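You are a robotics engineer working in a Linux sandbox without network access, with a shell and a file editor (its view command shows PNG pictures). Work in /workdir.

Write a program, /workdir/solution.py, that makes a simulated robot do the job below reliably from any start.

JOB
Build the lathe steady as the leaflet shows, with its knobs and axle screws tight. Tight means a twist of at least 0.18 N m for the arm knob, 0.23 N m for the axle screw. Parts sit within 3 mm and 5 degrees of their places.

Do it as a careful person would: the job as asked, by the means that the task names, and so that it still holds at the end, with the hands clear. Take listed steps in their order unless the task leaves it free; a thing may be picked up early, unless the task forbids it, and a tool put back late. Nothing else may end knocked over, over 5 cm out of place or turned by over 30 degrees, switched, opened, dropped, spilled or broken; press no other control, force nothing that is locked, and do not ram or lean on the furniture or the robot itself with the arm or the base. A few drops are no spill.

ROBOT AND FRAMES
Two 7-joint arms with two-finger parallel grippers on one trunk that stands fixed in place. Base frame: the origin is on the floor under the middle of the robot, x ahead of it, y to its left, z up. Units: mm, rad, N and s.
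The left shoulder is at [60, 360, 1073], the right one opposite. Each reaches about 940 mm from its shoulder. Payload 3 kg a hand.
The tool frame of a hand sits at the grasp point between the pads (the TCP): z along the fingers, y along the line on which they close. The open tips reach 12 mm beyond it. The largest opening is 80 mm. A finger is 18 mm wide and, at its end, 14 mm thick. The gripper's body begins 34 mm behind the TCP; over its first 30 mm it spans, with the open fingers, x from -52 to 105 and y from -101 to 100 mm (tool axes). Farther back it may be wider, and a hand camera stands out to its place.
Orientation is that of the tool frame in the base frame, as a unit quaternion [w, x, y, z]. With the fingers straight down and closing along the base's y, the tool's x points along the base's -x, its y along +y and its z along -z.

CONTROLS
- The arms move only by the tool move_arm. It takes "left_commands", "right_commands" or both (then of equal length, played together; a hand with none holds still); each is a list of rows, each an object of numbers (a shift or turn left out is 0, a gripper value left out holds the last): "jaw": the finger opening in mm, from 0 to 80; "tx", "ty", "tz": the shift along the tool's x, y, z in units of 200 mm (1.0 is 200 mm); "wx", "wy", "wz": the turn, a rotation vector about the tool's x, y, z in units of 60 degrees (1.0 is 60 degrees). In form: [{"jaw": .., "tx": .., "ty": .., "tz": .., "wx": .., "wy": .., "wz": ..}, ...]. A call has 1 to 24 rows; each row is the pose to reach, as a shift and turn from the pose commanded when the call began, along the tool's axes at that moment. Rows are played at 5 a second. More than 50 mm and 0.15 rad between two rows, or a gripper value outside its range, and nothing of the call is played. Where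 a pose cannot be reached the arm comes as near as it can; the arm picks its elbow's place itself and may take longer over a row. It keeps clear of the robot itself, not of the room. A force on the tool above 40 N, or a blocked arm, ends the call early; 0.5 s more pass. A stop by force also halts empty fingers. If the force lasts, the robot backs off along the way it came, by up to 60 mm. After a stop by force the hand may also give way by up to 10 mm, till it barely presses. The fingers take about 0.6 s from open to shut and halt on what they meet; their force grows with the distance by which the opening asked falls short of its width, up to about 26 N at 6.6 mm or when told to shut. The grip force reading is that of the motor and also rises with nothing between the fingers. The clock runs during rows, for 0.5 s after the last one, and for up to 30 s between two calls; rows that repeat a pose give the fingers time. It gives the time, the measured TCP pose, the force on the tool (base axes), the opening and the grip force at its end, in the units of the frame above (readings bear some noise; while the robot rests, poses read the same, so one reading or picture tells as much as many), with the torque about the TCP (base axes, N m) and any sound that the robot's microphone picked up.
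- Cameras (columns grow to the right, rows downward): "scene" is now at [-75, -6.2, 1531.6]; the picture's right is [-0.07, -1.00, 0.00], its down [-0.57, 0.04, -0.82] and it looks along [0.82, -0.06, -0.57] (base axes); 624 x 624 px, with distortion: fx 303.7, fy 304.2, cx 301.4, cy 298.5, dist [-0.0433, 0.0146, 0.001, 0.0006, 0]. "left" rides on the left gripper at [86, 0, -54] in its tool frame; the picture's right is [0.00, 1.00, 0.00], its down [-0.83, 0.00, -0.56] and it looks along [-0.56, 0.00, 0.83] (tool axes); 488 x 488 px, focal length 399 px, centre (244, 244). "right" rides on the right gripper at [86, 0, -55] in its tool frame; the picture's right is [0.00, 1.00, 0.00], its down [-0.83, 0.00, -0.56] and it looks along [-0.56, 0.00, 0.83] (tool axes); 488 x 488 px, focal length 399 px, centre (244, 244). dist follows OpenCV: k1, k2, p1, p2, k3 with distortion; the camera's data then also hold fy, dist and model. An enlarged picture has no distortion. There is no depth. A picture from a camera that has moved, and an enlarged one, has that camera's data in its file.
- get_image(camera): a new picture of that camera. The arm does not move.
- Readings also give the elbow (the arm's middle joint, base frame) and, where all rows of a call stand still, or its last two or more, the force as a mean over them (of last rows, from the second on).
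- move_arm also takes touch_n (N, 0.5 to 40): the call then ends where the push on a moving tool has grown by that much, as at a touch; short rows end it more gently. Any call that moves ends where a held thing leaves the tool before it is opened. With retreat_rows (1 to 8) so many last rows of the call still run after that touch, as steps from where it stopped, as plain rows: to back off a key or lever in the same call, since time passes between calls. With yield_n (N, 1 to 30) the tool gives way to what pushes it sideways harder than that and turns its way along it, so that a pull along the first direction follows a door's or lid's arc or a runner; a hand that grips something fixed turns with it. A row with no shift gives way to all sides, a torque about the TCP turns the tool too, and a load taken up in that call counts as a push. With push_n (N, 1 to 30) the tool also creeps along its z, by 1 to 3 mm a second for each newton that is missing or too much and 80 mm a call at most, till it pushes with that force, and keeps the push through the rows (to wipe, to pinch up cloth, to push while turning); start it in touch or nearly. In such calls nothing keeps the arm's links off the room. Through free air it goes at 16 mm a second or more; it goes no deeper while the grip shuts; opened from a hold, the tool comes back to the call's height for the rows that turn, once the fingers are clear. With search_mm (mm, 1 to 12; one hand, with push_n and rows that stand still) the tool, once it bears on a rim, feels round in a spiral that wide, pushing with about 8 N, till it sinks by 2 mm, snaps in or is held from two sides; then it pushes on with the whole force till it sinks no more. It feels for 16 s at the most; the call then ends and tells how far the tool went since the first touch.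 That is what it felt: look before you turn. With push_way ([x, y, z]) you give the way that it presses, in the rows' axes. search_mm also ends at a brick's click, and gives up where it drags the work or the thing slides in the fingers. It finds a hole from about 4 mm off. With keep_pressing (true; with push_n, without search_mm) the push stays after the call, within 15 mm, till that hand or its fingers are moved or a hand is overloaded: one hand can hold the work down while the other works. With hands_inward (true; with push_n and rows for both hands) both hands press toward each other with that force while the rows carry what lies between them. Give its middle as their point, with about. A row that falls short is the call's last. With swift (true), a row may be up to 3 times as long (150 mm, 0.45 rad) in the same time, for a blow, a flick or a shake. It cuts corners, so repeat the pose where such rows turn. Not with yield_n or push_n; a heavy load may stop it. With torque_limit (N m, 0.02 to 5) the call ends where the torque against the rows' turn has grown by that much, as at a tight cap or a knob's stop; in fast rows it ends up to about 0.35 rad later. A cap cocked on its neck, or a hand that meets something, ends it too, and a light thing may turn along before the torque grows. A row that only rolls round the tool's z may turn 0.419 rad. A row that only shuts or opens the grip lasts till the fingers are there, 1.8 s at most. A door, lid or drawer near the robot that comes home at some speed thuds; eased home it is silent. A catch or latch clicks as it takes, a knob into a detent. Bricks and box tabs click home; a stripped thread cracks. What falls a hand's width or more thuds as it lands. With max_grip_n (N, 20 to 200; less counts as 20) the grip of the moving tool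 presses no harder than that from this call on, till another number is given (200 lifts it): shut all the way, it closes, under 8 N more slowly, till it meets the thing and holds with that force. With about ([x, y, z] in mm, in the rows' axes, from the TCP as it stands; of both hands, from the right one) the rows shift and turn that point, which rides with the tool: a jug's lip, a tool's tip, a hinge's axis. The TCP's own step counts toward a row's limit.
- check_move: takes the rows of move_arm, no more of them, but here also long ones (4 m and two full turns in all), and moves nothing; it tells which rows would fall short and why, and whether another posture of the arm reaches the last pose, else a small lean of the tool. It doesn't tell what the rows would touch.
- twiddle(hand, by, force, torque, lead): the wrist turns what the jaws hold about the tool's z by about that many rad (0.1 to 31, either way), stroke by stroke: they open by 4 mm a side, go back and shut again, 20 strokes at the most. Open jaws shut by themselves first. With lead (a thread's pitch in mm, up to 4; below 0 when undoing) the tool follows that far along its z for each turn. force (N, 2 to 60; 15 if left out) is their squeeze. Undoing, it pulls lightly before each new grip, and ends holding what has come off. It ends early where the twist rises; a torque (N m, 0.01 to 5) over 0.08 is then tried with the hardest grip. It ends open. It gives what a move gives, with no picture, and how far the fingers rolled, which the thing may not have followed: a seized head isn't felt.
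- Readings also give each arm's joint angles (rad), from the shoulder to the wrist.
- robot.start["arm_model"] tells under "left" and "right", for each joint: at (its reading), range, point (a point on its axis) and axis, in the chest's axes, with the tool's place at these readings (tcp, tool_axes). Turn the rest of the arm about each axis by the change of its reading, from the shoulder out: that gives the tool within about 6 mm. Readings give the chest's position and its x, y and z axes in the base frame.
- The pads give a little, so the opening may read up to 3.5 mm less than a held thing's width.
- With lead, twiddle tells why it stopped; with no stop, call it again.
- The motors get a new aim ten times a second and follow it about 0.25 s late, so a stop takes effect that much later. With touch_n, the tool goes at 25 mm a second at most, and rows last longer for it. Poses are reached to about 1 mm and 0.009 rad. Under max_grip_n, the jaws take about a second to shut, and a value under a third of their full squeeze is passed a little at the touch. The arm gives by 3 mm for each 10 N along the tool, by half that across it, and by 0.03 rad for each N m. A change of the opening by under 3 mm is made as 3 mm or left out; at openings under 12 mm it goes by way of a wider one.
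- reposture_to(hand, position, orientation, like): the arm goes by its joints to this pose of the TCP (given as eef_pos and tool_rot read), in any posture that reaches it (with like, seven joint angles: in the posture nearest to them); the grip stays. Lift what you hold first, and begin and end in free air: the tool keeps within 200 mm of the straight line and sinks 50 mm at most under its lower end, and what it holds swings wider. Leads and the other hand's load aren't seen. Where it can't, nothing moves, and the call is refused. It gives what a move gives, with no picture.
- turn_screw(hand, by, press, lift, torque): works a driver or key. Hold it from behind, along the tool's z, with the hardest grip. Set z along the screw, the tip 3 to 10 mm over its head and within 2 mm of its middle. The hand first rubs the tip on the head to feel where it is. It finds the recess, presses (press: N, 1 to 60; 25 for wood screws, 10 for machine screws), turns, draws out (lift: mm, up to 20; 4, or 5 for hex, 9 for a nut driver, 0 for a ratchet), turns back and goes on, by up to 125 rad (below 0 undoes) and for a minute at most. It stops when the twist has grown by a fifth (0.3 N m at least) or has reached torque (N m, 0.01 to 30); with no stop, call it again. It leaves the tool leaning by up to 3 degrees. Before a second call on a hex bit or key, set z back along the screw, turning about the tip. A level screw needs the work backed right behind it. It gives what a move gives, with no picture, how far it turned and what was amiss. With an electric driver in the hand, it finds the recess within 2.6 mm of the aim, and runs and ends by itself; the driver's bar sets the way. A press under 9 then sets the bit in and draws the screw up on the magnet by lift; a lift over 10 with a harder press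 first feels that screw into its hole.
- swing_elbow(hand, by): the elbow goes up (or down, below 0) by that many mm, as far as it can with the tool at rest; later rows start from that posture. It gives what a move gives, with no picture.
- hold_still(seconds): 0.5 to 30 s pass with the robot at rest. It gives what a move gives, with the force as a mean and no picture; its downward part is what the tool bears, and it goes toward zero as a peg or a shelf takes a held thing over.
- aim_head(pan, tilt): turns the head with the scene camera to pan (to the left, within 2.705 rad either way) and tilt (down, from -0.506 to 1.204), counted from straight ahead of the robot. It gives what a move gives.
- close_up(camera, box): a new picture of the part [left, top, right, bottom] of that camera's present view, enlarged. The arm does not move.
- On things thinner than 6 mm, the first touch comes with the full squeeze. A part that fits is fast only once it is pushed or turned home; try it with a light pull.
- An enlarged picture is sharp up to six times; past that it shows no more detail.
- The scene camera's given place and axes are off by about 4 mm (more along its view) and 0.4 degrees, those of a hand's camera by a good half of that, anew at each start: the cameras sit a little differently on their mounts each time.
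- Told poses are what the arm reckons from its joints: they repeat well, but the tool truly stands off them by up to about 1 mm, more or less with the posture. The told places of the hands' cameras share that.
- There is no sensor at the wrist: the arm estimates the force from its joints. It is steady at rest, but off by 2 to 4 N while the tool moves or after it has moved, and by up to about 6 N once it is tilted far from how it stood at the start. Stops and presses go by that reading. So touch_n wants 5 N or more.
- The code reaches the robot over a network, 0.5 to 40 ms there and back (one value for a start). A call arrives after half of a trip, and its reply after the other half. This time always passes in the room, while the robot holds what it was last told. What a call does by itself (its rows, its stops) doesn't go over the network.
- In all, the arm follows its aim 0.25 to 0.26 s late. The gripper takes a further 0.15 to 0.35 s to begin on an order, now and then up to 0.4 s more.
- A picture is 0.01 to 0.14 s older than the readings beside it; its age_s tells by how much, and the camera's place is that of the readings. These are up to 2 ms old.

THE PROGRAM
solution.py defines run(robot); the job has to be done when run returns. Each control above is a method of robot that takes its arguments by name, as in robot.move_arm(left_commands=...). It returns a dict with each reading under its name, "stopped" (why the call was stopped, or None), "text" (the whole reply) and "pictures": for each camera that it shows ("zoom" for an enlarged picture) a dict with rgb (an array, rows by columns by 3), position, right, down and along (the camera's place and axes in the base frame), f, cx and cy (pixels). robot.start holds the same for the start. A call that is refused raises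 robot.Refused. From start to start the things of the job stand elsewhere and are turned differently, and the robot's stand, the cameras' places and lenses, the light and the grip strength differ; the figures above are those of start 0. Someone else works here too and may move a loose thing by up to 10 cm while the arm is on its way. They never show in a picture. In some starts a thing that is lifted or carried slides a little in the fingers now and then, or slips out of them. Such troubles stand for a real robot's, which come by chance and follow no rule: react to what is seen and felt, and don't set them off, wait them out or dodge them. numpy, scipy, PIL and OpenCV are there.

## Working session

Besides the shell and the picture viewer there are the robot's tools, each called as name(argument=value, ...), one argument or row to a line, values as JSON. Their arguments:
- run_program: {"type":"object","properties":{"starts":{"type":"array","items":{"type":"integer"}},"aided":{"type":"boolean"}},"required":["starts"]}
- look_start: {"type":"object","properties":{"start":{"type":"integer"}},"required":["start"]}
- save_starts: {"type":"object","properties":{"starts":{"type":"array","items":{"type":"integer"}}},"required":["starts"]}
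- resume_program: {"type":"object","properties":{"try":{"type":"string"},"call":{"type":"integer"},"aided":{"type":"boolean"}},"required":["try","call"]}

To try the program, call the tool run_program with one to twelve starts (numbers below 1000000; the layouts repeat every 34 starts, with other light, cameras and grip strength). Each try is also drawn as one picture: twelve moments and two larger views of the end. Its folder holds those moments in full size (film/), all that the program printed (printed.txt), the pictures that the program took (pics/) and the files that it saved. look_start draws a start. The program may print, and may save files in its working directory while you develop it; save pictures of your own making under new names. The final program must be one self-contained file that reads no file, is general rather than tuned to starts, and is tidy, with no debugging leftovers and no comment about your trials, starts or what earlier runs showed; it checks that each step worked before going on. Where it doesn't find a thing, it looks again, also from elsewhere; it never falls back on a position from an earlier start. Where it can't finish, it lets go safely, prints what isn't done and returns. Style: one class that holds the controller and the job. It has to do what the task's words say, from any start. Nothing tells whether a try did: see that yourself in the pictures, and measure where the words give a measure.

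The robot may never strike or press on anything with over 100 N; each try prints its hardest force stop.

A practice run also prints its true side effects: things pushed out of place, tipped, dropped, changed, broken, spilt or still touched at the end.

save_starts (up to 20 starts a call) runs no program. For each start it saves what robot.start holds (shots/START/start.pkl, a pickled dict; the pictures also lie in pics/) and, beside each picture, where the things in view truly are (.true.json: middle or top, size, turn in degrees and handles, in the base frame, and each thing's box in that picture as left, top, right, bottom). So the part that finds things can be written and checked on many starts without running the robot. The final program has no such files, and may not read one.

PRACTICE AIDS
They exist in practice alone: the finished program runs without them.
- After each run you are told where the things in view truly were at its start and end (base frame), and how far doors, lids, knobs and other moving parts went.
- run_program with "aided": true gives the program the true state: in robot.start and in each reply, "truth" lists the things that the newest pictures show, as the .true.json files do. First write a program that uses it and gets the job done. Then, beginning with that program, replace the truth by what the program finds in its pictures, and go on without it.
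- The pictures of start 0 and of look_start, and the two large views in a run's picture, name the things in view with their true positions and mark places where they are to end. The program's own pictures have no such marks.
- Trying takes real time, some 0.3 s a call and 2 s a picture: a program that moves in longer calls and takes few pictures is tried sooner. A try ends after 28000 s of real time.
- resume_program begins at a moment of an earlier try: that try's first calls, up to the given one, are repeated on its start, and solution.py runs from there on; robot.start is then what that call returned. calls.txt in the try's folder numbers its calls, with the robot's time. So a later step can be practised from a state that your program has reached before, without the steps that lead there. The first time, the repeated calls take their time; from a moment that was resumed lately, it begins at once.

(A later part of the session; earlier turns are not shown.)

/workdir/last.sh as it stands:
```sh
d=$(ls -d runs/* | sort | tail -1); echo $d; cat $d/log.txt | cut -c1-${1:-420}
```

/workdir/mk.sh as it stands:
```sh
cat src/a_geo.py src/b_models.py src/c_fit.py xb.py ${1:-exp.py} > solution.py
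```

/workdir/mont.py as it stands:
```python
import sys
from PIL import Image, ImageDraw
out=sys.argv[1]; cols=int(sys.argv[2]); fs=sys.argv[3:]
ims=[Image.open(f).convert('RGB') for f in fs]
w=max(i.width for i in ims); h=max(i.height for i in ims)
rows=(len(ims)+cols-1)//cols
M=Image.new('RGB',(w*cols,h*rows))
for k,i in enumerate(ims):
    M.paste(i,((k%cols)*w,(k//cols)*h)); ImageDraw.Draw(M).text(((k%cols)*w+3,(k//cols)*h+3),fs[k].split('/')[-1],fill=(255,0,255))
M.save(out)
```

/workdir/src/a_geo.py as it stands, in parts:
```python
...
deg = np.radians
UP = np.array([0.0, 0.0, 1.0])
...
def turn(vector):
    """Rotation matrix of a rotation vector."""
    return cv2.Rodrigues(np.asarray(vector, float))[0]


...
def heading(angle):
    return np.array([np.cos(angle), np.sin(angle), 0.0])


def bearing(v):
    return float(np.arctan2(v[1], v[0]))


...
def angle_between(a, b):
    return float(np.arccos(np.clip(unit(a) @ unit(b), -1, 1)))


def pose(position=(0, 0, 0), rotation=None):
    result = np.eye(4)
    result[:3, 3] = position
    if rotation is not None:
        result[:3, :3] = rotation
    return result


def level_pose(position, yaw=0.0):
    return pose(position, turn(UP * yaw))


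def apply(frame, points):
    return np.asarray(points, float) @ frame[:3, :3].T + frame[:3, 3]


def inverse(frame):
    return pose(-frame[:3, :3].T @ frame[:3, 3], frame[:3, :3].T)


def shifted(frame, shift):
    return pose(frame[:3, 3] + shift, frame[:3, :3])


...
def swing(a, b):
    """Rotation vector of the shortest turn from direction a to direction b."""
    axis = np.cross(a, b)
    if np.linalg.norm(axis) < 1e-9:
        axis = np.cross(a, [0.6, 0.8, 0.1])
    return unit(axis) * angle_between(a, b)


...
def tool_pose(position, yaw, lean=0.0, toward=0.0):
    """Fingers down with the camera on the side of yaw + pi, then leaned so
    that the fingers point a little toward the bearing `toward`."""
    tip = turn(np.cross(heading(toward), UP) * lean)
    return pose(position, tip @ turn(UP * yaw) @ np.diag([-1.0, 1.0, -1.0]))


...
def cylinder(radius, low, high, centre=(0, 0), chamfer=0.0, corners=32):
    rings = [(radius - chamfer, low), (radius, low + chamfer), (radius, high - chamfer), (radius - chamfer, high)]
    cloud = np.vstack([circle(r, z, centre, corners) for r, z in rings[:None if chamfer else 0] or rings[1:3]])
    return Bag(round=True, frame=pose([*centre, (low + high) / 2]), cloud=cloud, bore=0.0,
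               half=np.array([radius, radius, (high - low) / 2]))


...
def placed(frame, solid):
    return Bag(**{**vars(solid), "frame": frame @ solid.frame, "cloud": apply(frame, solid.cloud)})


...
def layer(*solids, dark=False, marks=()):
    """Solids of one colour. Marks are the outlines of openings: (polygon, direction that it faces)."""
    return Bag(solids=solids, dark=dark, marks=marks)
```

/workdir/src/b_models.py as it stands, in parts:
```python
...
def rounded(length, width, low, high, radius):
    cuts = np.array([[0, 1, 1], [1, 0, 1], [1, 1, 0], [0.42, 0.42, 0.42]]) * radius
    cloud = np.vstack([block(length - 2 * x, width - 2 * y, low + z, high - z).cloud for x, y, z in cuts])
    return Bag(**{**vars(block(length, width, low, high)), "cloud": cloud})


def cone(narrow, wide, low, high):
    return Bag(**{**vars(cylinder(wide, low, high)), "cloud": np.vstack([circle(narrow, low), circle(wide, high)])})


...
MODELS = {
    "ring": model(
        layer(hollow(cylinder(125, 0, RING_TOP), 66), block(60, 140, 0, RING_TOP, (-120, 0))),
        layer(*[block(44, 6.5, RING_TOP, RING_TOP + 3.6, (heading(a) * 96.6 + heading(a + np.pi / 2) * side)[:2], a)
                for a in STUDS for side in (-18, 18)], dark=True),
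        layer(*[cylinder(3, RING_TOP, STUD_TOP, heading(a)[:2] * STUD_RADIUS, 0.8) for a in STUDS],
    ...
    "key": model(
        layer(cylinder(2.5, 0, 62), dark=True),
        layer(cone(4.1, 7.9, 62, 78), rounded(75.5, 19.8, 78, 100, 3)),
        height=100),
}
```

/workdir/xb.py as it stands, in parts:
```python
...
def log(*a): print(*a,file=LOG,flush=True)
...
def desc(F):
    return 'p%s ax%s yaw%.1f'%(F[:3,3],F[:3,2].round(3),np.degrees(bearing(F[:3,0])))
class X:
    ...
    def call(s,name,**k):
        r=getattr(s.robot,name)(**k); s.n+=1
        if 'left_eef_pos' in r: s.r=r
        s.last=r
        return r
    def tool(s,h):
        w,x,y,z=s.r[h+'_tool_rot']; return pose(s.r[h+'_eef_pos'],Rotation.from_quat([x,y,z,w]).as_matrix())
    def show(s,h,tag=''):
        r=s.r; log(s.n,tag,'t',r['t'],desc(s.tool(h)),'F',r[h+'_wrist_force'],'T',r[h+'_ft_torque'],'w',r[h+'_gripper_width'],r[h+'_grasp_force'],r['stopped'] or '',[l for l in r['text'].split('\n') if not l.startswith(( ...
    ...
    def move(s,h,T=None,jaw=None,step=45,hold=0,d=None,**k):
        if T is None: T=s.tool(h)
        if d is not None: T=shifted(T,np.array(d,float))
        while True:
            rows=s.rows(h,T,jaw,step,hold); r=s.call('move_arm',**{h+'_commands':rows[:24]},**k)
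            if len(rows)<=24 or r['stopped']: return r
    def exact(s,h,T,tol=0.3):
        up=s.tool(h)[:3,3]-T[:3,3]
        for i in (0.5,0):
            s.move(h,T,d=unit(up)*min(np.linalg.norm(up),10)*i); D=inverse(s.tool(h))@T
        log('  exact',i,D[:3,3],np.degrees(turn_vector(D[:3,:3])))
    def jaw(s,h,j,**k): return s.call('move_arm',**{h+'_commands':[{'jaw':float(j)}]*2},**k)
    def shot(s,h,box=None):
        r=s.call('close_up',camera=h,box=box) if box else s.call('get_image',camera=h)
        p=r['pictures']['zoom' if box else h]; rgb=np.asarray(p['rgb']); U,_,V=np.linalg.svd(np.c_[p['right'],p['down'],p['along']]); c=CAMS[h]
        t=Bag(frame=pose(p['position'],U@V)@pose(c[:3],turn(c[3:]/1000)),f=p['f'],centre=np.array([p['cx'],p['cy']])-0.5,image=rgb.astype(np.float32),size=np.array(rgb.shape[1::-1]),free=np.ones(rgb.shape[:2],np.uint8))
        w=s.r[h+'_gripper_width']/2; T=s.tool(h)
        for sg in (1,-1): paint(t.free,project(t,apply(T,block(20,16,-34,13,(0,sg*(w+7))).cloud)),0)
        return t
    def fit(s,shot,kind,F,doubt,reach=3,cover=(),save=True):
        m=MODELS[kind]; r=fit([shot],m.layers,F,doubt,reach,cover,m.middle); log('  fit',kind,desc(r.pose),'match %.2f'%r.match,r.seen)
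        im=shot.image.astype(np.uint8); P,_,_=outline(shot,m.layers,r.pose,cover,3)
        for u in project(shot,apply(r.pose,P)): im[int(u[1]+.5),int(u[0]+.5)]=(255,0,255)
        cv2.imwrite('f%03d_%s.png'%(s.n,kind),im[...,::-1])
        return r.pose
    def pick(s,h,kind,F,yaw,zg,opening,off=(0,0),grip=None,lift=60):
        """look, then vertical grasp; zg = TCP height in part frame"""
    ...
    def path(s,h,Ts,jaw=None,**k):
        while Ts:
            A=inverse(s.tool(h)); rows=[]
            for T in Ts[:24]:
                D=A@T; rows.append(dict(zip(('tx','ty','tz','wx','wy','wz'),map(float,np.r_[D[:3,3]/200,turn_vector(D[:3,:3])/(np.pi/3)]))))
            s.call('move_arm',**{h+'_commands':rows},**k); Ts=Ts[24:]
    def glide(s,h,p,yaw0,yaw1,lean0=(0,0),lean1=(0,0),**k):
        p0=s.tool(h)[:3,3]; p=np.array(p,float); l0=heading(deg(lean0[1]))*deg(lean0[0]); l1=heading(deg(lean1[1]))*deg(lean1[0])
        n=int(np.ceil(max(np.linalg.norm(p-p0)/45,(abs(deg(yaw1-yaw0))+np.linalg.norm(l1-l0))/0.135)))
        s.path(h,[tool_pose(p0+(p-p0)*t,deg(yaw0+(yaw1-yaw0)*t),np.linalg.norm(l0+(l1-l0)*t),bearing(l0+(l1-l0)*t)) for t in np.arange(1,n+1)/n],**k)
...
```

View /workdir/pics/m.png

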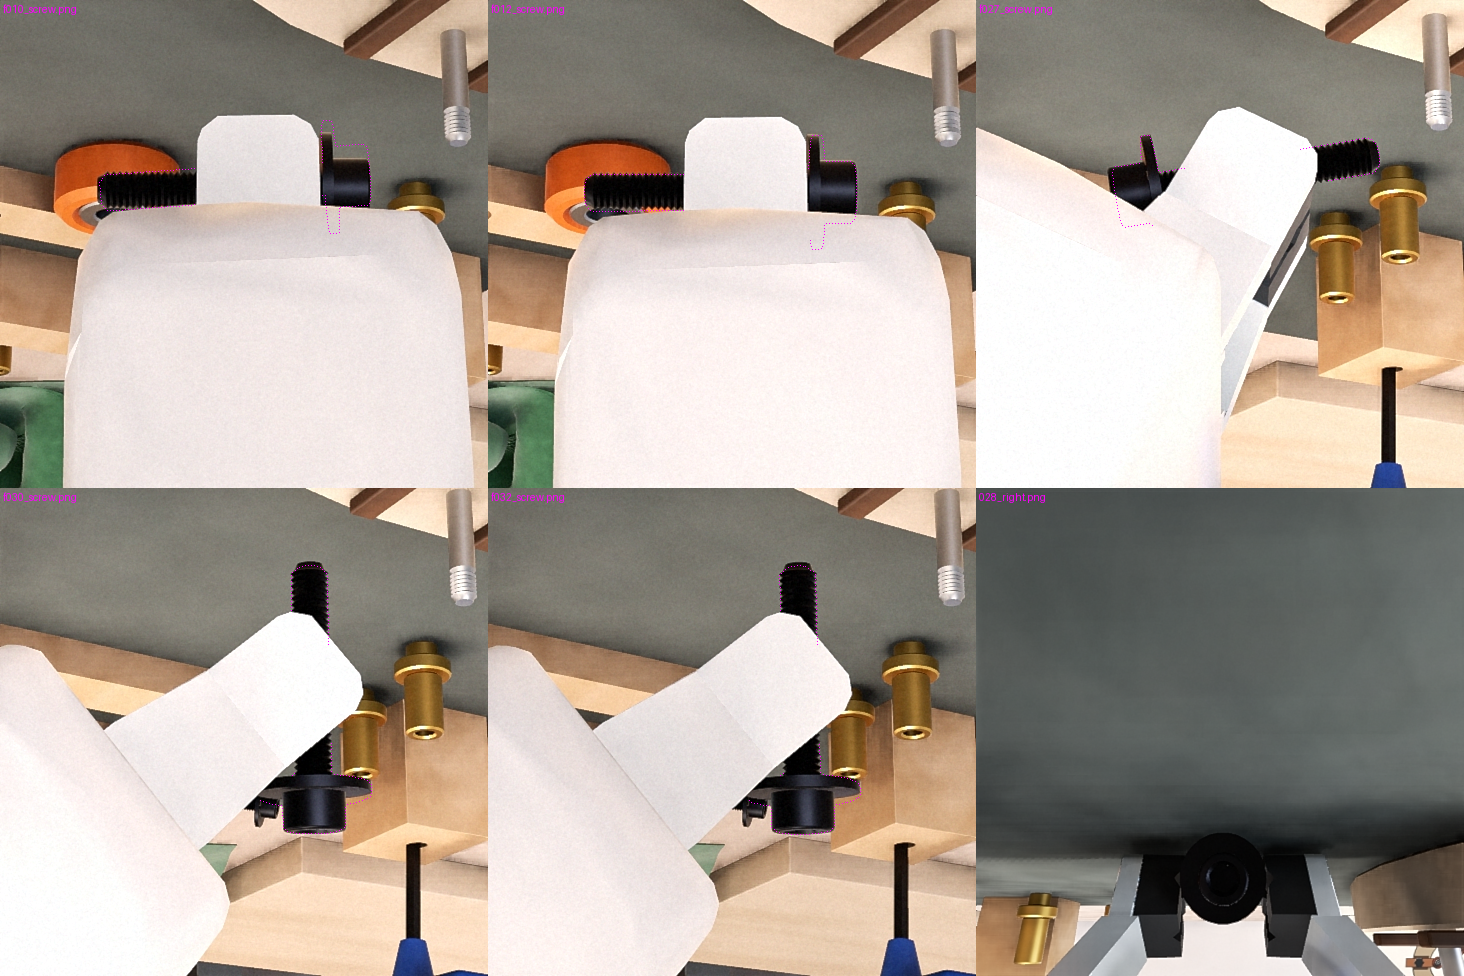

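```bash
cd /workdir
cat > exp.py <<'E'
def run(robot):
    s=X(robot); h='right'
    G=pose([-12.08,0,22.09],turn(swing(UP,[0.79,0,-0.61])))
    axle=level_pose([717.1,-41.15,770.7]); top=apply(axle,[0,0,30])
    s.move(h,d=[0,0,60]); s.move(h,tool_pose([700,-400,930],deg(-100)))
    s.path(h,[tool_pose([700,-400+300*i/42,930],deg(-100+310*i/42)) for i in range(1,43)])
    th=angle_between(G[:3,2],-UP)
    T=tool_pose([0,0,0],deg(210),th,deg(30)); T[:3,3]=top-T[:3,:3]@G[:3,3]
    s.move(h,T,d=[-20,-12,40]); sh=s.shot(h)
    ax=s.fit(sh,'wheel',axle@level_pose([0,0,11]),[2,2,.5,0,0,0],3,[placed(s.tool(h)@G,b) for b in MODELS['screw'].solids])
    F=s.fit(s.shot(h,[164,310,322,468]),'screw',s.tool(h)@G,[1.5,1.5,1.5,0,0,0],3.5); G2=inverse(s.tool(h))@F; log(desc(G),desc(G2)); G2[1,3]=0
    T[:3,3]=[*ax[:2,3],top[2]]-T[:3,:3]@G2[:3,3]
    s.move(h,T,d=[0,0,14])
    for off in (0,2,-2,4,-4):
        U=shifted(T,heading(deg(30))*off)
        s.move(h,U,d=[0,0,7]); s.move(h,U,d=[0,0,3]); s.move(h,U,d=[0,0,-8],step=1.5,touch_n=6); s.show(h,'down'); log('  at',s.tool(h)[:3,3]-U[:3,3])
        if s.tool(h)[2,3]<U[2,3]-4: break
    else: return
    s.jaw(h,22); s.move(h,hold=2); s.shot(h); s.move(h,d=[-20,-10,60]); s.shot(h)
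    s.glide(h,[700,-60,900],210,30,(np.degrees(th),30))
    scr=s.fit(s.shot(h),'screw',level_pose([*ax[:2,3],top[2]-31]),[1,1,4,0,0,0],5,[placed(ax,b) for b in MODELS['wheel'].solids[:0]])
    s.glide(h,[800,-342,950],30,90,jaw=45); s.jaw(h,45)
    key=level_pose([861.23,-341.17,765.13],np.pi/2)
    T=tool_pose(apply(key,[0,0,92]),np.pi/2)
    s.move(h,T,d=[0,0,30]); s.exact(h,T); s.jaw(h,0,max_grip_n=200); s.show(h,'grip')
    K=inverse(s.tool(h))@key; K[1,3]=0
    s.move(h,d=[0,0,60],step=10); s.move(h,d=[-60,60,30])
    K=inverse(s.tool(h))@s.fit(s.shot(h),'key',s.tool(h)@K,[1,1,1,.02,.02,.02],3); log(desc(K))
    s.glide(h,[*ax[:2,3],top[2]+12+92+25],90,30); s.shot(h)
E
sh mk.sh
```

```text
(no output)
```

resume_program(
  try="015_start0",
  call=132,
)

```text
start 0: the program ran to its end; ended at 228 s after 33 calls; force stops 0; side effects: steady key is still touched; picture: runs/018_start0/film.png
truly, at the start (base frame, mm): steady ring middle [755.0, -50.0, 772.0], turned -90.0 degrees; steady foot middle [804.0, 264.0, 764.0], turned 89.0 degrees; slotted arm middle [629.0, 373.0, 752.0], turned 88.0 degrees; clamp washer middle [592.0, 214.0, 750.0], turned 93.0 degrees; brass axle middle [751.0, -444.0, 764.0], turned -178.0 degrees; steady wheel middle [608.0, -292.0, 758.0], turned 27.0 degrees; slotted arm middle [695.0, 275.0, 755.0], turned -90.0 degrees; clamp washer middle [900.0, 260.0, 753.0], turned -52.0 degrees; brass axle middle [831.0, -323.0, 764.0], turned 82.0 degrees; steady wheel middle [719.0, -496.0, 749.0], turned 165.0 degrees; slotted arm middle [755.0, 275.0, 755.0], turned -90.0 degrees; clamp washer middle [811.0, 132.0, 753.0], turned -50.0 degrees; brass axle middle [826.0, -280.0, 764.0], turned -69.0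 degrees; steady wheel middle [736.0, -310.0, 758.0], turned -134.0 degrees; arm knob middle [882.0, 332.0, 760.0], turned -11.0 degrees; axle screw middle [790.0, -481.0, 746.0], turned 155.0 degrees
truly, at the end (base frame, mm): steady ring middle [753.0, -49.0, 772.0], turned -92.0 degrees; steady foot middle [804.0, 264.0, 764.0], turned 89.0 degrees; slotted arm middle [629.0, 373.0, 752.0], turned 88.0 degrees; clamp washer middle [592.0, 214.0, 750.0], turned 93.0 degrees; brass axle middle [719.0, -39.0, 786.0], turned 144.0 degrees; steady wheel middle [720.0, -39.0, 791.0], turned 47.0 degrees; slotted arm middle [679.0, -16.0, 774.0], turned 149.0 degrees; clamp washer middle [900.0, 260.0, 753.0], turned -52.0 degrees; slotted arm middle [755.0, 275.0, 755.0], turned -90.0 degrees; clamp washer middle [664.0, -7.0, 786.0], turned -71.0 degrees; arm knob middle [882.0, 332.0, 760.0], turned -11.0 degrees; axle screw middle [719.0, -40.0, 791.0], turned 75.0 degrees; arm knob middle [664.0, -6.0, 802.0], turned -70.0 degrees; arm knob middle [927.0, 177.0, 754.0], turned 105.0 degrees; tee handle hex key middle [718.0, -40.0, 882.0], turned -150.0 degrees; lathe steady job board middle [755.0, -50.0, 767.0], turned -90.0 degrees
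```

```bash
cd /workdir; sh last.sh 230; d=$(ls -d runs/* | sort | tail -1); python3 mont.py pics/m.png 3 $(ls $d/f0*.png) $(ls $d/pics/*right.png | tail -1); tail -1 $d/calls.txt
```

```text
runs/018_start0
  fit wheel p[718.75 -39.22 782.37] ax[-0. -0.  1.] yaw-0.0 match 0.75 106
  fit screw p[696.84 -51.95 838.8 ] ax[ 0. -0.  1.] yaw-149.7 match 0.92 28
p[-12.08   0.    22.09] ax[ 0.79  0.   -0.61] yaw180.0 p[-12.36  -0.86  23.54] ax[ 0.79 -0.   -0.61] yaw180.0
11 down t 201.5 p[709.2 -44.6 826.5] ax[ 0.69  0.4  -0.61] yaw29.6 F [-2.7, 1.2, 3.2] T [-0.09, -0.1, 0.02] w 3.8 26.3 stopped in row 5 (right hand): the force on the tool changed by as much as was asked; the commanded pose now li
  at [0.05 0.16 1.63]
14 down t 205.1 p[710.8 -43.3 816.4] ax[ 0.69  0.4  -0.61] yaw29.6 F [-0.6, 0.7, 0.0] T [-0.09, -0.11, 0.05] w 3.8 26.2  
  at [-0.09  0.46 -8.47]
  fit screw p[718.47 -40.43 767.31] ax[-0. -0.  1.] yaw-0.0 match 0.58 51
  exact 0 [-0.33  0.17  0.57] [-0.24 -0.08  0.  ]
28 grip t 223.2 p[ 861.8 -341.6  857.3] ax[ 0.01 -0.   -1.  ] yaw-90.0 F [0.0, 0.2, -0.1] T [-0.11, -0.32, 0.26] w 20.0 25.9  
  fit key p[ 800.86 -280.02  854.94] ax[ 0.   -0.03  1.  ] yaw90.3 match 0.37 117
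p[-1.28  0.6  92.35] ax[ 0.03 -0.   -1.  ] yaw179.7
165 228.4 s get_image
```

View /workdir/pics/m.png

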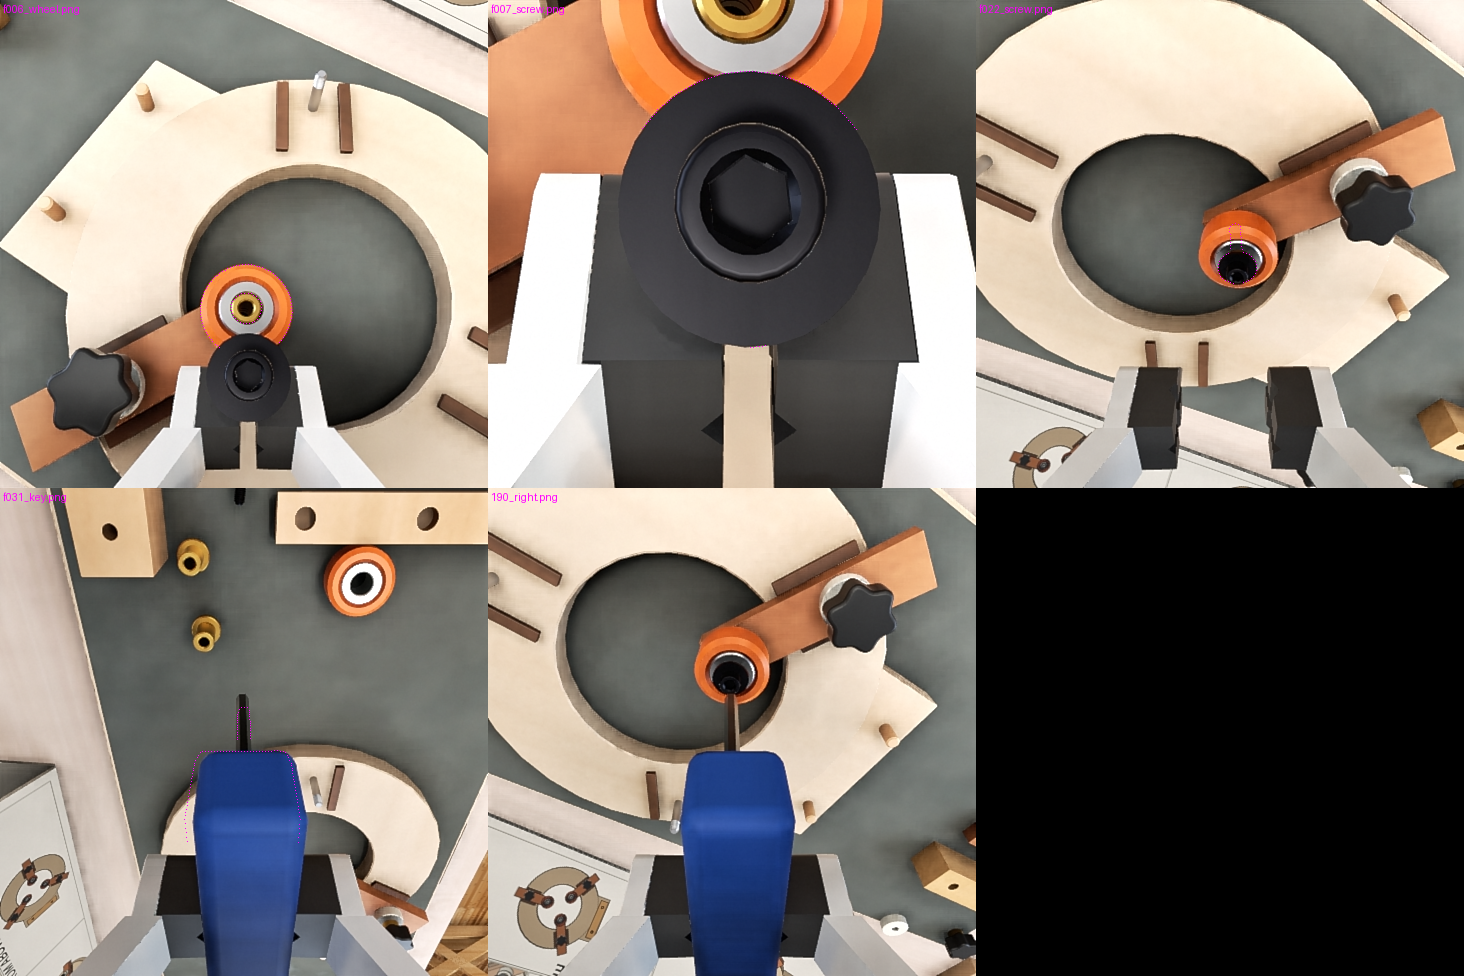

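```bash
cd /workdir && python3 - <<'E'
s=open('src/b_models.py').read()
s=s.replace('''layer(cylinder(2.5, 0, 62), dark=True),
        layer(cone(4.1, 7.9, 62, 78), rounded(75.5, 19.8, 78, 100, 3)),
        height=100),''','''layer(cylinder(2.5, 0, 76), dark=True),
        layer(cone(4.1, 7.9, 76, 92), rounded(75.5, 19.8, 92, 114, 3)),
        height=114),''')
open('src/b_models.py','w').write(s)
E
cat > exp.py <<'E'
def run(robot):
    s=X(robot); h='right'
    s.move(h,d=[0,0,-7]); s.show(h,'over')
    for i in range(3):
        r=s.call('turn_screw',hand=h,by=60,press=10,lift=5,torque=0.3); s.show(h,'turn'); log({k:v for k,v in r.items() if not k.startswith(('left','right','chest','head','text','truth','pictures'))}); s.shot(h)
        if r['stopped']: break
    s.move(h,d=[0,0,30]); s.shot(h)
E
sh mk.sh
```

```text
(no output)
```

resume_program(
  try="018_start0",
  call=165,
)

```text
start 0: the program ran to its end; ended at 385 s after 9 calls; force stops 0; side effects: steady key is still touched; picture: runs/019_start0/film.png
truly, at the start (base frame, mm): steady ring middle [755.0, -50.0, 772.0], turned -90.0 degrees; steady foot middle [804.0, 264.0, 764.0], turned 89.0 degrees; slotted arm middle [629.0, 373.0, 752.0], turned 88.0 degrees; clamp washer middle [592.0, 214.0, 750.0], turned 93.0 degrees; brass axle middle [751.0, -444.0, 764.0], turned -178.0 degrees; steady wheel middle [608.0, -292.0, 758.0], turned 27.0 degrees; slotted arm middle [695.0, 275.0, 755.0], turned -90.0 degrees; clamp washer middle [900.0, 260.0, 753.0], turned -52.0 degrees; brass axle middle [831.0, -323.0, 764.0], turned 82.0 degrees; steady wheel middle [719.0, -496.0, 749.0], turned 165.0 degrees; slotted arm middle [755.0, 275.0, 755.0], turned -90.0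 degrees; clamp washer middle [811.0, 132.0, 753.0], turned -50.0 degrees; brass axle middle [826.0, -280.0, 764.0], turned -69.0 degrees; steady wheel middle [736.0, -310.0, 758.0], turned -134.0 degrees; arm knob middle [882.0, 332.0, 760.0], turned -11.0 degrees; axle screw middle [790.0, -481.0, 746.0], turned 155.0 degrees
truly, at the end (base frame, mm): steady ring middle [753.0, -49.0, 772.0], turned -92.0 degrees; steady foot middle [804.0, 264.0, 764.0], turned 89.0 degrees; slotted arm middle [629.0, 373.0, 752.0], turned 88.0 degrees; clamp washer middle [592.0, 214.0, 750.0], turned 93.0 degrees; steady wheel middle [723.0, -44.0, 791.0], turned 45.0 degrees; slotted arm middle [684.0, -19.0, 774.0], turned 147.0 degrees; clamp washer middle [900.0, 260.0, 753.0], turned -52.0 degrees; brass axle middle [831.0, -323.0, 764.0], turned 82.0 degrees; steady wheel middle [719.0, -496.0, 749.0], turned 165.0 degrees; slotted arm middle [755.0, 275.0, 755.0], turned -90.0 degrees; clamp washer middle [665.0, -6.0, 786.0], turned -70.0 degrees; brass axle middle [826.0, -280.0, 764.0], turned -69.0 degrees; steady wheel middle [736.0, -310.0, 758.0], turned -134.0 degrees; arm knob middle [882.0, 332.0, 760.0], turned -11.0 degrees; axle screw middle [722.0, -44.0, 787.0], turned 46.0 degrees; arm knob middle [664.0, -6.0, 802.0], turned -70.0 degrees
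```

```bash
cd /workdir; sh last.sh 530
```

```text
runs/019_start0
1 over t 229.7 p[717.9 -40.6 919. ] ax[-0. -0. -1.] yaw-149.4 F [-1.0, -1.7, -0.5] T [0.31, -0.2, 0.22] w 19.7 25.9  
2 turn t 284.4 p[721.5 -43.6 917.3] ax[ 0.01  0.02 -1.  ] yaw109.3 F [-1.8, 0.3, -1.8] T [0.08, -0.21, 0.17] w 19.7 25.7  ['turned: 4.904']
{'stopped': None, 't': 284.4, 'turned': 4.904}
4 turn t 340.3 p[722.9 -44.3 910.4] ax[-0.01  0.01 -1.  ] yaw103.4 F [-1.2, 0.9, -1.4] T [-0.19, -0.3, 0.25] w 19.7 25.9  ['turned: 15.08']
{'stopped': None, 't': 340.3, 'turned': 15.08}
6 turn t 384.5 p[724.8 -44.2 905. ] ax[-0.   -0.01 -1.  ] yaw-106.3 F [0.4, 1.9, -1.1] T [-0.01, 0.03, 0.23] w 19.7 26.0 the twist has grown ['turned: 3.526', 'stopped: the twist has grown']
{'stopped': 'the twist has grown', 't': 384.5, 'turned': 3.526}
```

```bash
cd /workdir
cat > exp.py <<'E'
def run(robot):
    s=X(robot); h='left'
    def allow(): return s.r["left joints allow a turn about the tool's z of"]
    def roll(a,dz=0,step=0.4,jaw=None,**k):
        n=int(np.ceil(abs(a)/step)); rows=[dict(wz=a*i/n/(np.pi/3),tz=dz*i/n/200) for i in range(1,n+1)]
        return s.call('move_arm',left_commands=rows,**k)
    s.move(h,hold=1); log(s.r['text'][-300:])
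    for i in range(5):
        back=np.floor((-allow()[1]-0.1)/(np.pi/3))*np.pi/3
        s.jaw(h,42)
        if back>0: roll(-back)
        s.jaw(h,0); s.show(h,'grip')
        fw=np.floor((allow()[0]-0.1)/(np.pi/3))*np.pi/3
        r=roll(fw,fw/(2*np.pi),step=0.4 if i<2 else 0.23,torque_limit=0.12); s.show(h,'roll %.1f %s'%(fw,allow()))
        if r['stopped']: break
    s.shot(h)
    for i in range(22):
        if allow()[0]<0.1: break
        roll(0.04); log(i,'yaw %.1f'%np.degrees(bearing(s.tool(h)[:3,0])),s.tool(h)[:3,3],s.r['left_ft_torque'],s.r['left_wrist_force'],s.r['left_gripper_width'],s.r.get('sound'),[(t['name'][-4:],t['yaw']) for t in s.call('close_up',camera=h,box=[0,0,488,488]).get('truth',[]) if t['name'] in('steady ring','arm knob') and t['centre'][1]<60] if i%3==0 else '')
E
sh mk.sh
```

```text
(no output)
```

resume_program(
  try="013_start0",
  call=76,
  aided=true,
)

```text
start 0: the program ran to its end; ended at 166 s after 40 calls; force stops 0; side effects: steady knob1 is still touched; picture: runs/020_start0/film.png
truly, at the start (base frame, mm): steady ring middle [755.0, -50.0, 772.0], turned -90.0 degrees; steady foot middle [804.0, 264.0, 764.0], turned 89.0 degrees; slotted arm middle [629.0, 373.0, 752.0], turned 88.0 degrees; clamp washer middle [592.0, 214.0, 750.0], turned 93.0 degrees; brass axle middle [751.0, -444.0, 764.0], turned -178.0 degrees; steady wheel middle [608.0, -292.0, 758.0], turned 27.0 degrees; slotted arm middle [695.0, 275.0, 755.0], turned -90.0 degrees; clamp washer middle [900.0, 260.0, 753.0], turned -52.0 degrees; brass axle middle [831.0, -323.0, 764.0], turned 82.0 degrees; steady wheel middle [719.0, -496.0, 749.0], turned 165.0 degrees; slotted arm middle [755.0, 275.0, 755.0],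 turned -90.0 degrees; clamp washer middle [811.0, 132.0, 753.0], turned -50.0 degrees; brass axle middle [826.0, -280.0, 764.0], turned -69.0 degrees; steady wheel middle [736.0, -310.0, 758.0], turned -134.0 degrees; arm knob middle [882.0, 332.0, 760.0], turned -11.0 degrees; axle screw middle [790.0, -481.0, 746.0], turned 155.0 degrees
truly, at the end (base frame, mm): steady ring middle [752.0, -49.0, 772.0], turned -92.0 degrees; steady foot middle [804.0, 264.0, 764.0], turned 89.0 degrees; slotted arm middle [629.0, 373.0, 752.0], turned 88.0 degrees; clamp washer middle [592.0, 214.0, 750.0], turned 94.0 degrees; brass axle middle [751.0, -444.0, 764.0], turned -178.0 degrees; steady wheel middle [608.0, -292.0, 758.0], turned 27.0 degrees; slotted arm middle [680.0, -16.0, 773.0], turned 149.0 degrees; brass axle middle [831.0, -323.0, 764.0], turned 82.0 degrees; steady wheel middle [719.0, -496.0, 749.0], turned 165.0 degrees; slotted arm middle [755.0, 275.0, 755.0], turned -90.0 degrees; clamp washer middle [664.0, -6.0, 783.0], turned -71.0 degrees; brass axle middle [826.0, -280.0, 764.0], turned -69.0 degrees; steady wheel middle [736.0, -310.0, 758.0], turned -134.0 degrees; arm knob middle [882.0, 332.0, 760.0], turned -11.0 degrees; axle screw middle [790.0, -481.0, 746.0], turned 155.0 degrees; arm knob middle [664.0, -6.0, 800.0], turned 174.0 degrees
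```

```bash
cd /workdir; sh last.sh 300; tail -5 $(ls -d runs/* | sort | tail -1)/printed.txt
```

```text
runs/020_start0
ight_joint angles: [0.077, -0.122, 0.079, 2.424, 0.012, 0.84, 0.145]
right_elbow: [101.8, -350.0, 1397.0]
left joints allow a turn about the tool's z of: [0.175, -6.283]
chest position: [-0.1, 0.1, 1072.9]
chest axes: [[1.0, 0.0, 0.0], [0.0, 1.0, 0.0], [0.0, 0.0, 1.0]]
head pan, tilt: [-0.07, 0.606]
4 grip t 137.7 p[663.8  -7.2 808.9] ax[-0.   -0.01 -1.  ] yaw-130.2 F [0.2, 0.2, -0.5] T [-0.06, 0.11, -0.01] w 27.0 26.3  
5 roll 5.2 [0.175, -6.283] t 142.2 p[663.3  -6.7 808.3] ax[-0.   -0.01 -1.  ] yaw-70.5 F [-2.9, -0.2, 0.4] T [0.16, 0.03, 0.0] w 27.0 26.2  
8 grip t 148.1 p[663.7  -6.6 807.8] ax[-0.01 -0.01 -1.  ] yaw-130.1 F [-0.4, -0.1, -1.3] T [-0.13, -0.13, -0.03] w 27.0 25.9  
9 roll 5.2 [3.316, -3.142] t 150.9 p[663.2  -6.8 807.5] ax[-0.01 -0.   -1.  ] yaw104.5 F [-0.3, 0.1, 0.9] T [-0.14, -0.07, 0.04] w 27.0 25.8 stopped in row 8 (left hand): the torque grew by the amount asked; the commanded pose is now the measured one 
0 yaw 102.7 [663.2  -6.8 807.5] [-0.14, -0.04, 0.04] [0.2, 0.5, -0.5] 27.0 None [('ring', -92.0), ('knob', -138.0)]
1 yaw 100.4 [663.2  -6.8 807.5] [-0.17, 0.02, -0.01] [1.5, 0.5, 0.8] 27.0 None 
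2 yaw 98.2 [663.2  -6.8 807.4] [-0.01, 0.03, 0.06] [1.8, -1.1, -0.4] 27.0 None 
3 yaw 96.0 [663.2  -6.8 807.4] [-0.04, 0.05, 0.05] [1.9, -0.7, -1.1] 27.0 None [('ring', -92.0), ('knob', -144.0)]
4 yaw 93.8 [663.2  -6.8 807.4] [-0.04, 0.01, 0.01] [0.2, 0.6, 0.3] 27.0 None 
5 yaw 91.2 [663.2  -6.8 807.4] [-0.16, 0.03, 0.06] [-0.6, 1.8, -0.1] 27.0 None 
6 yaw 88.9 [663.2  -6.8 807.4] [-0.12, -0.02, 0.01] [-1.1, -0.2, 0.7] 27.0 None [('ring', -92.0), ('knob', -151.0)]
7 yaw 86.4 [663.2  -6.8 807.4] [-0.26, 0.08, -0.03] [1.5, 0.4, -0.2] 27.0 None 
8 yaw 84.2 [663.2  -6.8 807.4] [-0.17, -0.12, 0.02] [-1.7, 0.9, -0.1] 27.0 None 
9 yaw 81.9 [663.2  -6.8 807.4] [-0.19, 0.1, 0.03] [0.3, 2.1, -0.3] 27.0 None [('ring', -92.0), ('knob', -158.0)]
10 yaw 79.9 [663.2  -6.8 807.4] [-0.08, 0.16, 0.0] [1.2, -0.6, -0.7] 27.0 None 
11 yaw 77.5 [663.2  -6.8 807.4] [-0.22, 0.02, -0.01] [0.5, -0.1, 0.4] 27.0 None 
12 yaw 75.0 [663.2  -6.8 807.4] [-0.11, 0.13, -0.02] [0.8, -0.3, -0.6] 27.0 None [('ring', -92.0), ('knob', -165.0)]
13 yaw 72.9 [663.2  -6.8 807.4] [-0.15, 0.02, 0.01] [0.5, 0.4, -0.5] 27.0 None 
14 yaw 70.6 [663.2  -6.8 807.4] [-0.15, 0.03, -0.03] [-0.5, 1.8, 0.7] 27.0 None 
15 yaw 68.4 [663.2  -6.8 807.4] [-0.21, -0.03, -0.01] [-0.2, 0.5, -1.2] 27.0 None [('ring', -92.0), ('knob', -172.0)]
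16 yaw 66.2 [663.2  -6.8 807.4] [-0.15, 0.03, 0.0] [1.2, -0.4, 0.4] 27.0 None 
17 yaw 63.5 [663.2  -6.8 807.3] [-0.03, -0.15, 0.0] [-0.9, 0.0, 0.6] 27.0 None 
18 yaw 61.5 [663.2  -6.8 807.3] [-0.07, -0.06, -0.02] [0.8, 0.0, -0.2] 27.0 None [('ring', -92.0), ('knob', -179.0)]
19 yaw 59.2 [663.2  -6.8 807.3] [0.06, -0.1, -0.03] [0.4, -1.5, 0.3] 27.0 None 
20 yaw 57.0 [663.2  -6.8 807.3] [-0.16, -0.1, -0.02] [0.3, 0.5, 0.8] 27.0 None 
21 yaw 54.7 [663.2  -6.8 807.3] [-0.19, 0.08, -0.03] [1.6, 1.0, -0.4] 27.0 None [('ring', -92.0), ('knob', 174.0)]
```

```bash
cd /workdir
cat > exp.py <<'E'
def run(robot):
    s=X(robot); h='left'
    def allow(): return s.r["left joints allow a turn about the tool's z of"]
    def roll(a,dz=0,step=0.4,jaw=None,**k):
        n=int(np.ceil(abs(a)/step)); rows=[dict(wz=a*i/n/(np.pi/3),tz=dz*i/n/200) for i in range(1,n+1)]
        return s.call('move_arm',left_commands=rows,**k)
    def regrip():
        back=np.floor((-allow()[1]-0.1)/(np.pi/3))*np.pi/3
        s.jaw(h,42)
        if back>0: roll(-back)
        s.jaw(h,0); s.show(h,'grip')
    def state(): return [(t['name'][-4:],t['yaw'],t['centre']) for t in s.call('close_up',camera=h,box=[0,0,488,488]).get('truth',[]) if t['name'] in('steady ring','arm knob','slotted arm') and t['centre'][1]<60]
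    s.move(h,hold=1)
    for i in range(4):
        regrip()
        fw=min(np.floor((allow()[0]-0.1)/(np.pi/3))*np.pi/3,4.19)
        r=roll(fw,fw/(2*np.pi),step=0.18,torque_limit=0.17); s.show(h,'roll %.1f %s'%(fw,allow())); log(state())
        if r['stopped']: break
    if allow()[0]<1.6: regrip()
    for i in range(26):
        if allow()[0]<0.1: break
        roll(0.05); log(i,'yaw %.1f'%np.degrees(bearing(s.tool(h)[:3,0])),s.tool(h)[:3,3],s.r['left_ft_torque'][2],s.r['left_wrist_force'],s.r['left_gripper_width'],[l for l in s.r['text'].split('\n') if 'sound' in l or 'crack' in l],state() if i%3==0 else '')
E
sh mk.sh; tail -1 runs/020_start0/calls.txt
```

```text
116 166.4 s close_up
```

resume_program(
  try="020_start0",
  call=116,
  aided=true,
)

```text
start 0: the program ran to its end; ended at 218 s after 51 calls; force stops 0; side effects: steady knob1 is still touched; picture: runs/021_start0/film.png
truly, at the start (base frame, mm): steady ring middle [755.0, -50.0, 772.0], turned -90.0 degrees; steady foot middle [804.0, 264.0, 764.0], turned 89.0 degrees; slotted arm middle [629.0, 373.0, 752.0], turned 88.0 degrees; clamp washer middle [592.0, 214.0, 750.0], turned 93.0 degrees; brass axle middle [751.0, -444.0, 764.0], turned -178.0 degrees; steady wheel middle [608.0, -292.0, 758.0], turned 27.0 degrees; slotted arm middle [695.0, 275.0, 755.0], turned -90.0 degrees; clamp washer middle [900.0, 260.0, 753.0], turned -52.0 degrees; brass axle middle [831.0, -323.0, 764.0], turned 82.0 degrees; steady wheel middle [719.0, -496.0, 749.0], turned 165.0 degrees; slotted arm middle [755.0, 275.0, 755.0], turned -90.0 degrees; clamp washer middle [811.0, 132.0, 753.0], turned -50.0 degrees; brass axle middle [826.0, -280.0, 764.0], turned -69.0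 degrees; steady wheel middle [736.0, -310.0, 758.0], turned -134.0 degrees; arm knob middle [882.0, 332.0, 760.0], turned -11.0 degrees; axle screw middle [790.0, -481.0, 746.0], turned 155.0 degrees
truly, at the end (base frame, mm): steady ring middle [719.0, -87.0, 772.0], turned -123.0 degrees; steady foot middle [804.0, 264.0, 764.0], turned 89.0 degrees; slotted arm middle [629.0, 373.0, 752.0], turned 88.0 degrees; clamp washer middle [592.0, 214.0, 750.0], turned 93.0 degrees; brass axle middle [751.0, -444.0, 764.0], turned -178.0 degrees; steady wheel middle [608.0, -292.0, 758.0], turned 27.0 degrees; slotted arm middle [673.0, -22.0, 773.0], turned 118.0 degrees; brass axle middle [831.0, -323.0, 764.0], turned 82.0 degrees; steady wheel middle [719.0, -496.0, 749.0], turned 165.0 degrees; slotted arm middle [755.0, 275.0, 755.0], turned -90.0 degrees; clamp washer middle [664.0, -6.0, 783.0], turned -101.0 degrees; brass axle middle [826.0, -280.0, 764.0], turned -69.0 degrees; steady wheel middle [736.0, -310.0, 758.0], turned -134.0 degrees; arm knob middle [882.0, 332.0, 760.0], turned -11.0 degrees; axle screw middle [790.0, -481.0, 746.0], turned 155.0 degrees; arm knob middle [664.0, -6.0, 799.0], turned -116.0 degrees
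```

```bash
cd /workdir; sh last.sh 260; tail -5 $(ls -d runs/* | sort | tail -1)/printed.txt
```

```text
runs/021_start0
4 grip t 172.5 p[663.7  -6.2 807.7] ax[-0.  0. -1.] yaw-125.4 F [0.4, -0.8, 0.3] T [0.02, -0.02, 0.04] w 27.0 26.3  
5 roll 4.2 [1.396, -5.061] t 179.4 p[663.3  -6.6 806.8] ax[ 0.  0. -1.] yaw-5.3 F [-0.6, 0.1, 0.3] T [-0.13, -0.05, 0.05] w 27.0 26.4  
[('ring', -92.0, [753.0, -49.0, 772.0]), (' arm', 148.0, [680.0, -16.0, 773.0]), ('knob', -65.0, [664.0, -6.0, 800.0])]
9 grip t 185.2 p[663.6  -6.5 806.6] ax[-0.  0. -1.] yaw-125.4 F [0.6, 0.4, 0.2] T [-0.12, 0.1, 0.08] w 27.0 26.2  
10 roll 4.2 [1.396, -5.061] t 190.9 p[663.4  -6.8 806. ] ax[ 0.  0. -1.] yaw-5.7 F [0.8, -1.6, -1.2] T [-0.03, 0.01, -0.04] w 27.0 26.4  
[('ring', -92.0, [752.0, -49.0, 772.0]), (' arm', 148.0, [680.0, -16.0, 773.0]), ('knob', 54.0, [664.0, -6.0, 799.0])]
14 grip t 196.5 p[663.2  -6.9 806. ] ax[-0.01 -0.   -1.  ] yaw-125.5 F [0.4, -0.6, -0.8] T [-0.1, 0.16, 0.07] w 27.3 25.9  
15 roll 4.2 [3.84, -2.618] t 199.3 p[662.9  -6.6 806. ] ax[-0.  0. -1.] yaw134.2 F [0.6, 0.7, -0.6] T [0.06, 0.15, 0.03] w 27.0 25.6 stopped in row 12 (left hand): the torque grew by the amount asked; the commanded pose is now the measured one 
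[('ring', -92.0, [752.0, -49.0, 772.0]), (' arm', 148.0, [680.0, -16.0, 773.0]), ('knob', -46.0, [663.0, -6.0, 799.0])]
0 yaw 131.8 [662.8  -6.4 806. ] 0.23 [0.4, -0.3, 0.6] 27.0 [] [('ring', -92.0, [752.0, -49.0, 772.0]), (' arm', 148.0, [679.0, -16.0, 773.0]), ('knob', -48.0, [663.0, -6.0, 799.0])]
1 yaw 129.1 [662.7  -5.9 805.7] 0.24 [-1.4, 1.5, 1.5] 27.0 [] 
2 yaw 126.0 [663.1  -6.2 805.9] 0.28 [-2.9, 4.3, 0.9] 27.3 [] 
3 yaw 123.5 [663.   -6.2 805.9] 0.16 [-3.9, 2.8, 3.0] 27.3 [] [('ring', -93.0, [751.0, -50.0, 772.0]), (' arm', 148.0, [680.0, -16.0, 773.0]), ('knob', -56.0, [664.0, -6.0, 799.0])]
4 yaw 120.5 [663.   -6.2 805.9] 0.34 [-0.3, 2.2, -1.1] 27.3 [] 
5 yaw 117.7 [663.   -6.2 805.9] 0.38 [1.9, 0.9, 0.2] 27.3 [] 
6 yaw 114.9 [662.8  -6.1 805.9] 0.31 [-1.4, 4.1, 1.5] 27.3 [] [('ring', -94.0, [751.0, -51.0, 772.0]), (' arm', 147.0, [679.0, -16.0, 773.0]), ('knob', -65.0, [663.0, -6.0, 799.0])]
7 yaw 111.8 [662.9  -6.4 805.9] 0.37 [-0.5, 3.6, -0.6] 27.3 [] 
8 yaw 109.2 [662.8  -6.1 805.9] 0.28 [2.4, -0.4, 0.4] 27.3 [] 
9 yaw 106.5 [662.8  -6.4 805.9] 0.53 [1.2, 3.6, -0.2] 27.3 [] [('ring', -96.0, [749.0, -55.0, 772.0]), (' arm', 145.0, [679.0, -17.0, 773.0]), ('knob', -73.0, [663.0, -6.0, 799.0])]
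10 yaw 103.5 [662.9  -6.  805.9] 0.41 [-0.2, 2.6, 0.7] 27.3 [] 
11 yaw 100.5 [663.2  -6.1 805.9] 0.36 [0.8, 2.7, -0.1] 27.3 [] 
12 yaw 97.9 [663.   -6.2 805.9] 0.55 [-1.0, 3.3, 0.9] 27.3 [] [('ring', -99.0, [746.0, -59.0, 772.0]), (' arm', 142.0, [678.0, -18.0, 773.0]), ('knob', -81.0, [663.0, -6.0, 799.0])]
13 yaw 94.9 [663.   -6.  805.9] 0.26 [0.8, 1.7, -0.3] 27.3 [] 
14 yaw 92.1 [663.5  -6.1 805.9] 0.14 [1.0, 0.0, -0.7] 27.3 [] 
15 yaw 89.2 [663.6  -6.4 805.9] 0.39 [-1.6, 3.9, 0.1] 27.3 [] [('ring', -104.0, [742.0, -66.0, 772.0]), (' arm', 137.0, [678.0, -19.0, 773.0]), ('knob', -89.0, [664.0, -6.0, 799.0])]
16 yaw 86.2 [663.1  -6.4 805.9] 0.4 [-0.7, 3.6, 0.0] 27.3 [] 
17 yaw 83.7 [663.4  -6.  805.9] 0.3 [0.9, 0.8, -1.7] 27.3 [] 
18 yaw 80.8 [663.2  -6.1 805.9] 0.3 [0.2, 4.6, 0.6] 27.3 [] [('ring', -109.0, [736.0, -72.0, 772.0]), (' arm', 132.0, [676.0, -20.0, 773.0]), ('knob', -98.0, [664.0, -6.0, 799.0])]
19 yaw 77.7 [663.2  -6.  805.9] 0.35 [2.5, 1.6, 0.1] 27.3 [] 
20 yaw 75.0 [663.4  -6.6 805.9] 0.5 [3.4, 2.4, -0.7] 27.5 [] 
21 yaw 72.0 [662.9  -6.4 805.9] 0.4 [3.1, 0.8, 0.1] 27.5 [] [('ring', -115.0, [729.0, -79.0, 772.0]), (' arm', 126.0, [675.0, -21.0, 773.0]), ('knob', -106.0, [663.0, -6.0, 799.0])]
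22 yaw 69.4 [662.9  -5.9 805.9] 0.44 [-0.1, 3.1, 0.7] 27.5 [] 
23 yaw 66.5 [663.1  -6.3 805.8] 0.43 [1.5, 0.8, -1.4] 27.8 [] 
24 yaw 63.3 [663.4  -6.4 805.8] 0.42 [0.3, 4.2, 1.5] 27.8 [] [('ring', -121.0, [721.0, -85.0, 772.0]), (' arm', 120.0, [673.0, -22.0, 773.0]), ('knob', -113.0, [664.0, -6.0, 799.0])]
25 yaw 60.5 [663.4  -6.3 805.8] 0.43 [2.5, 2.3, 0.5] 27.8 [] 
```

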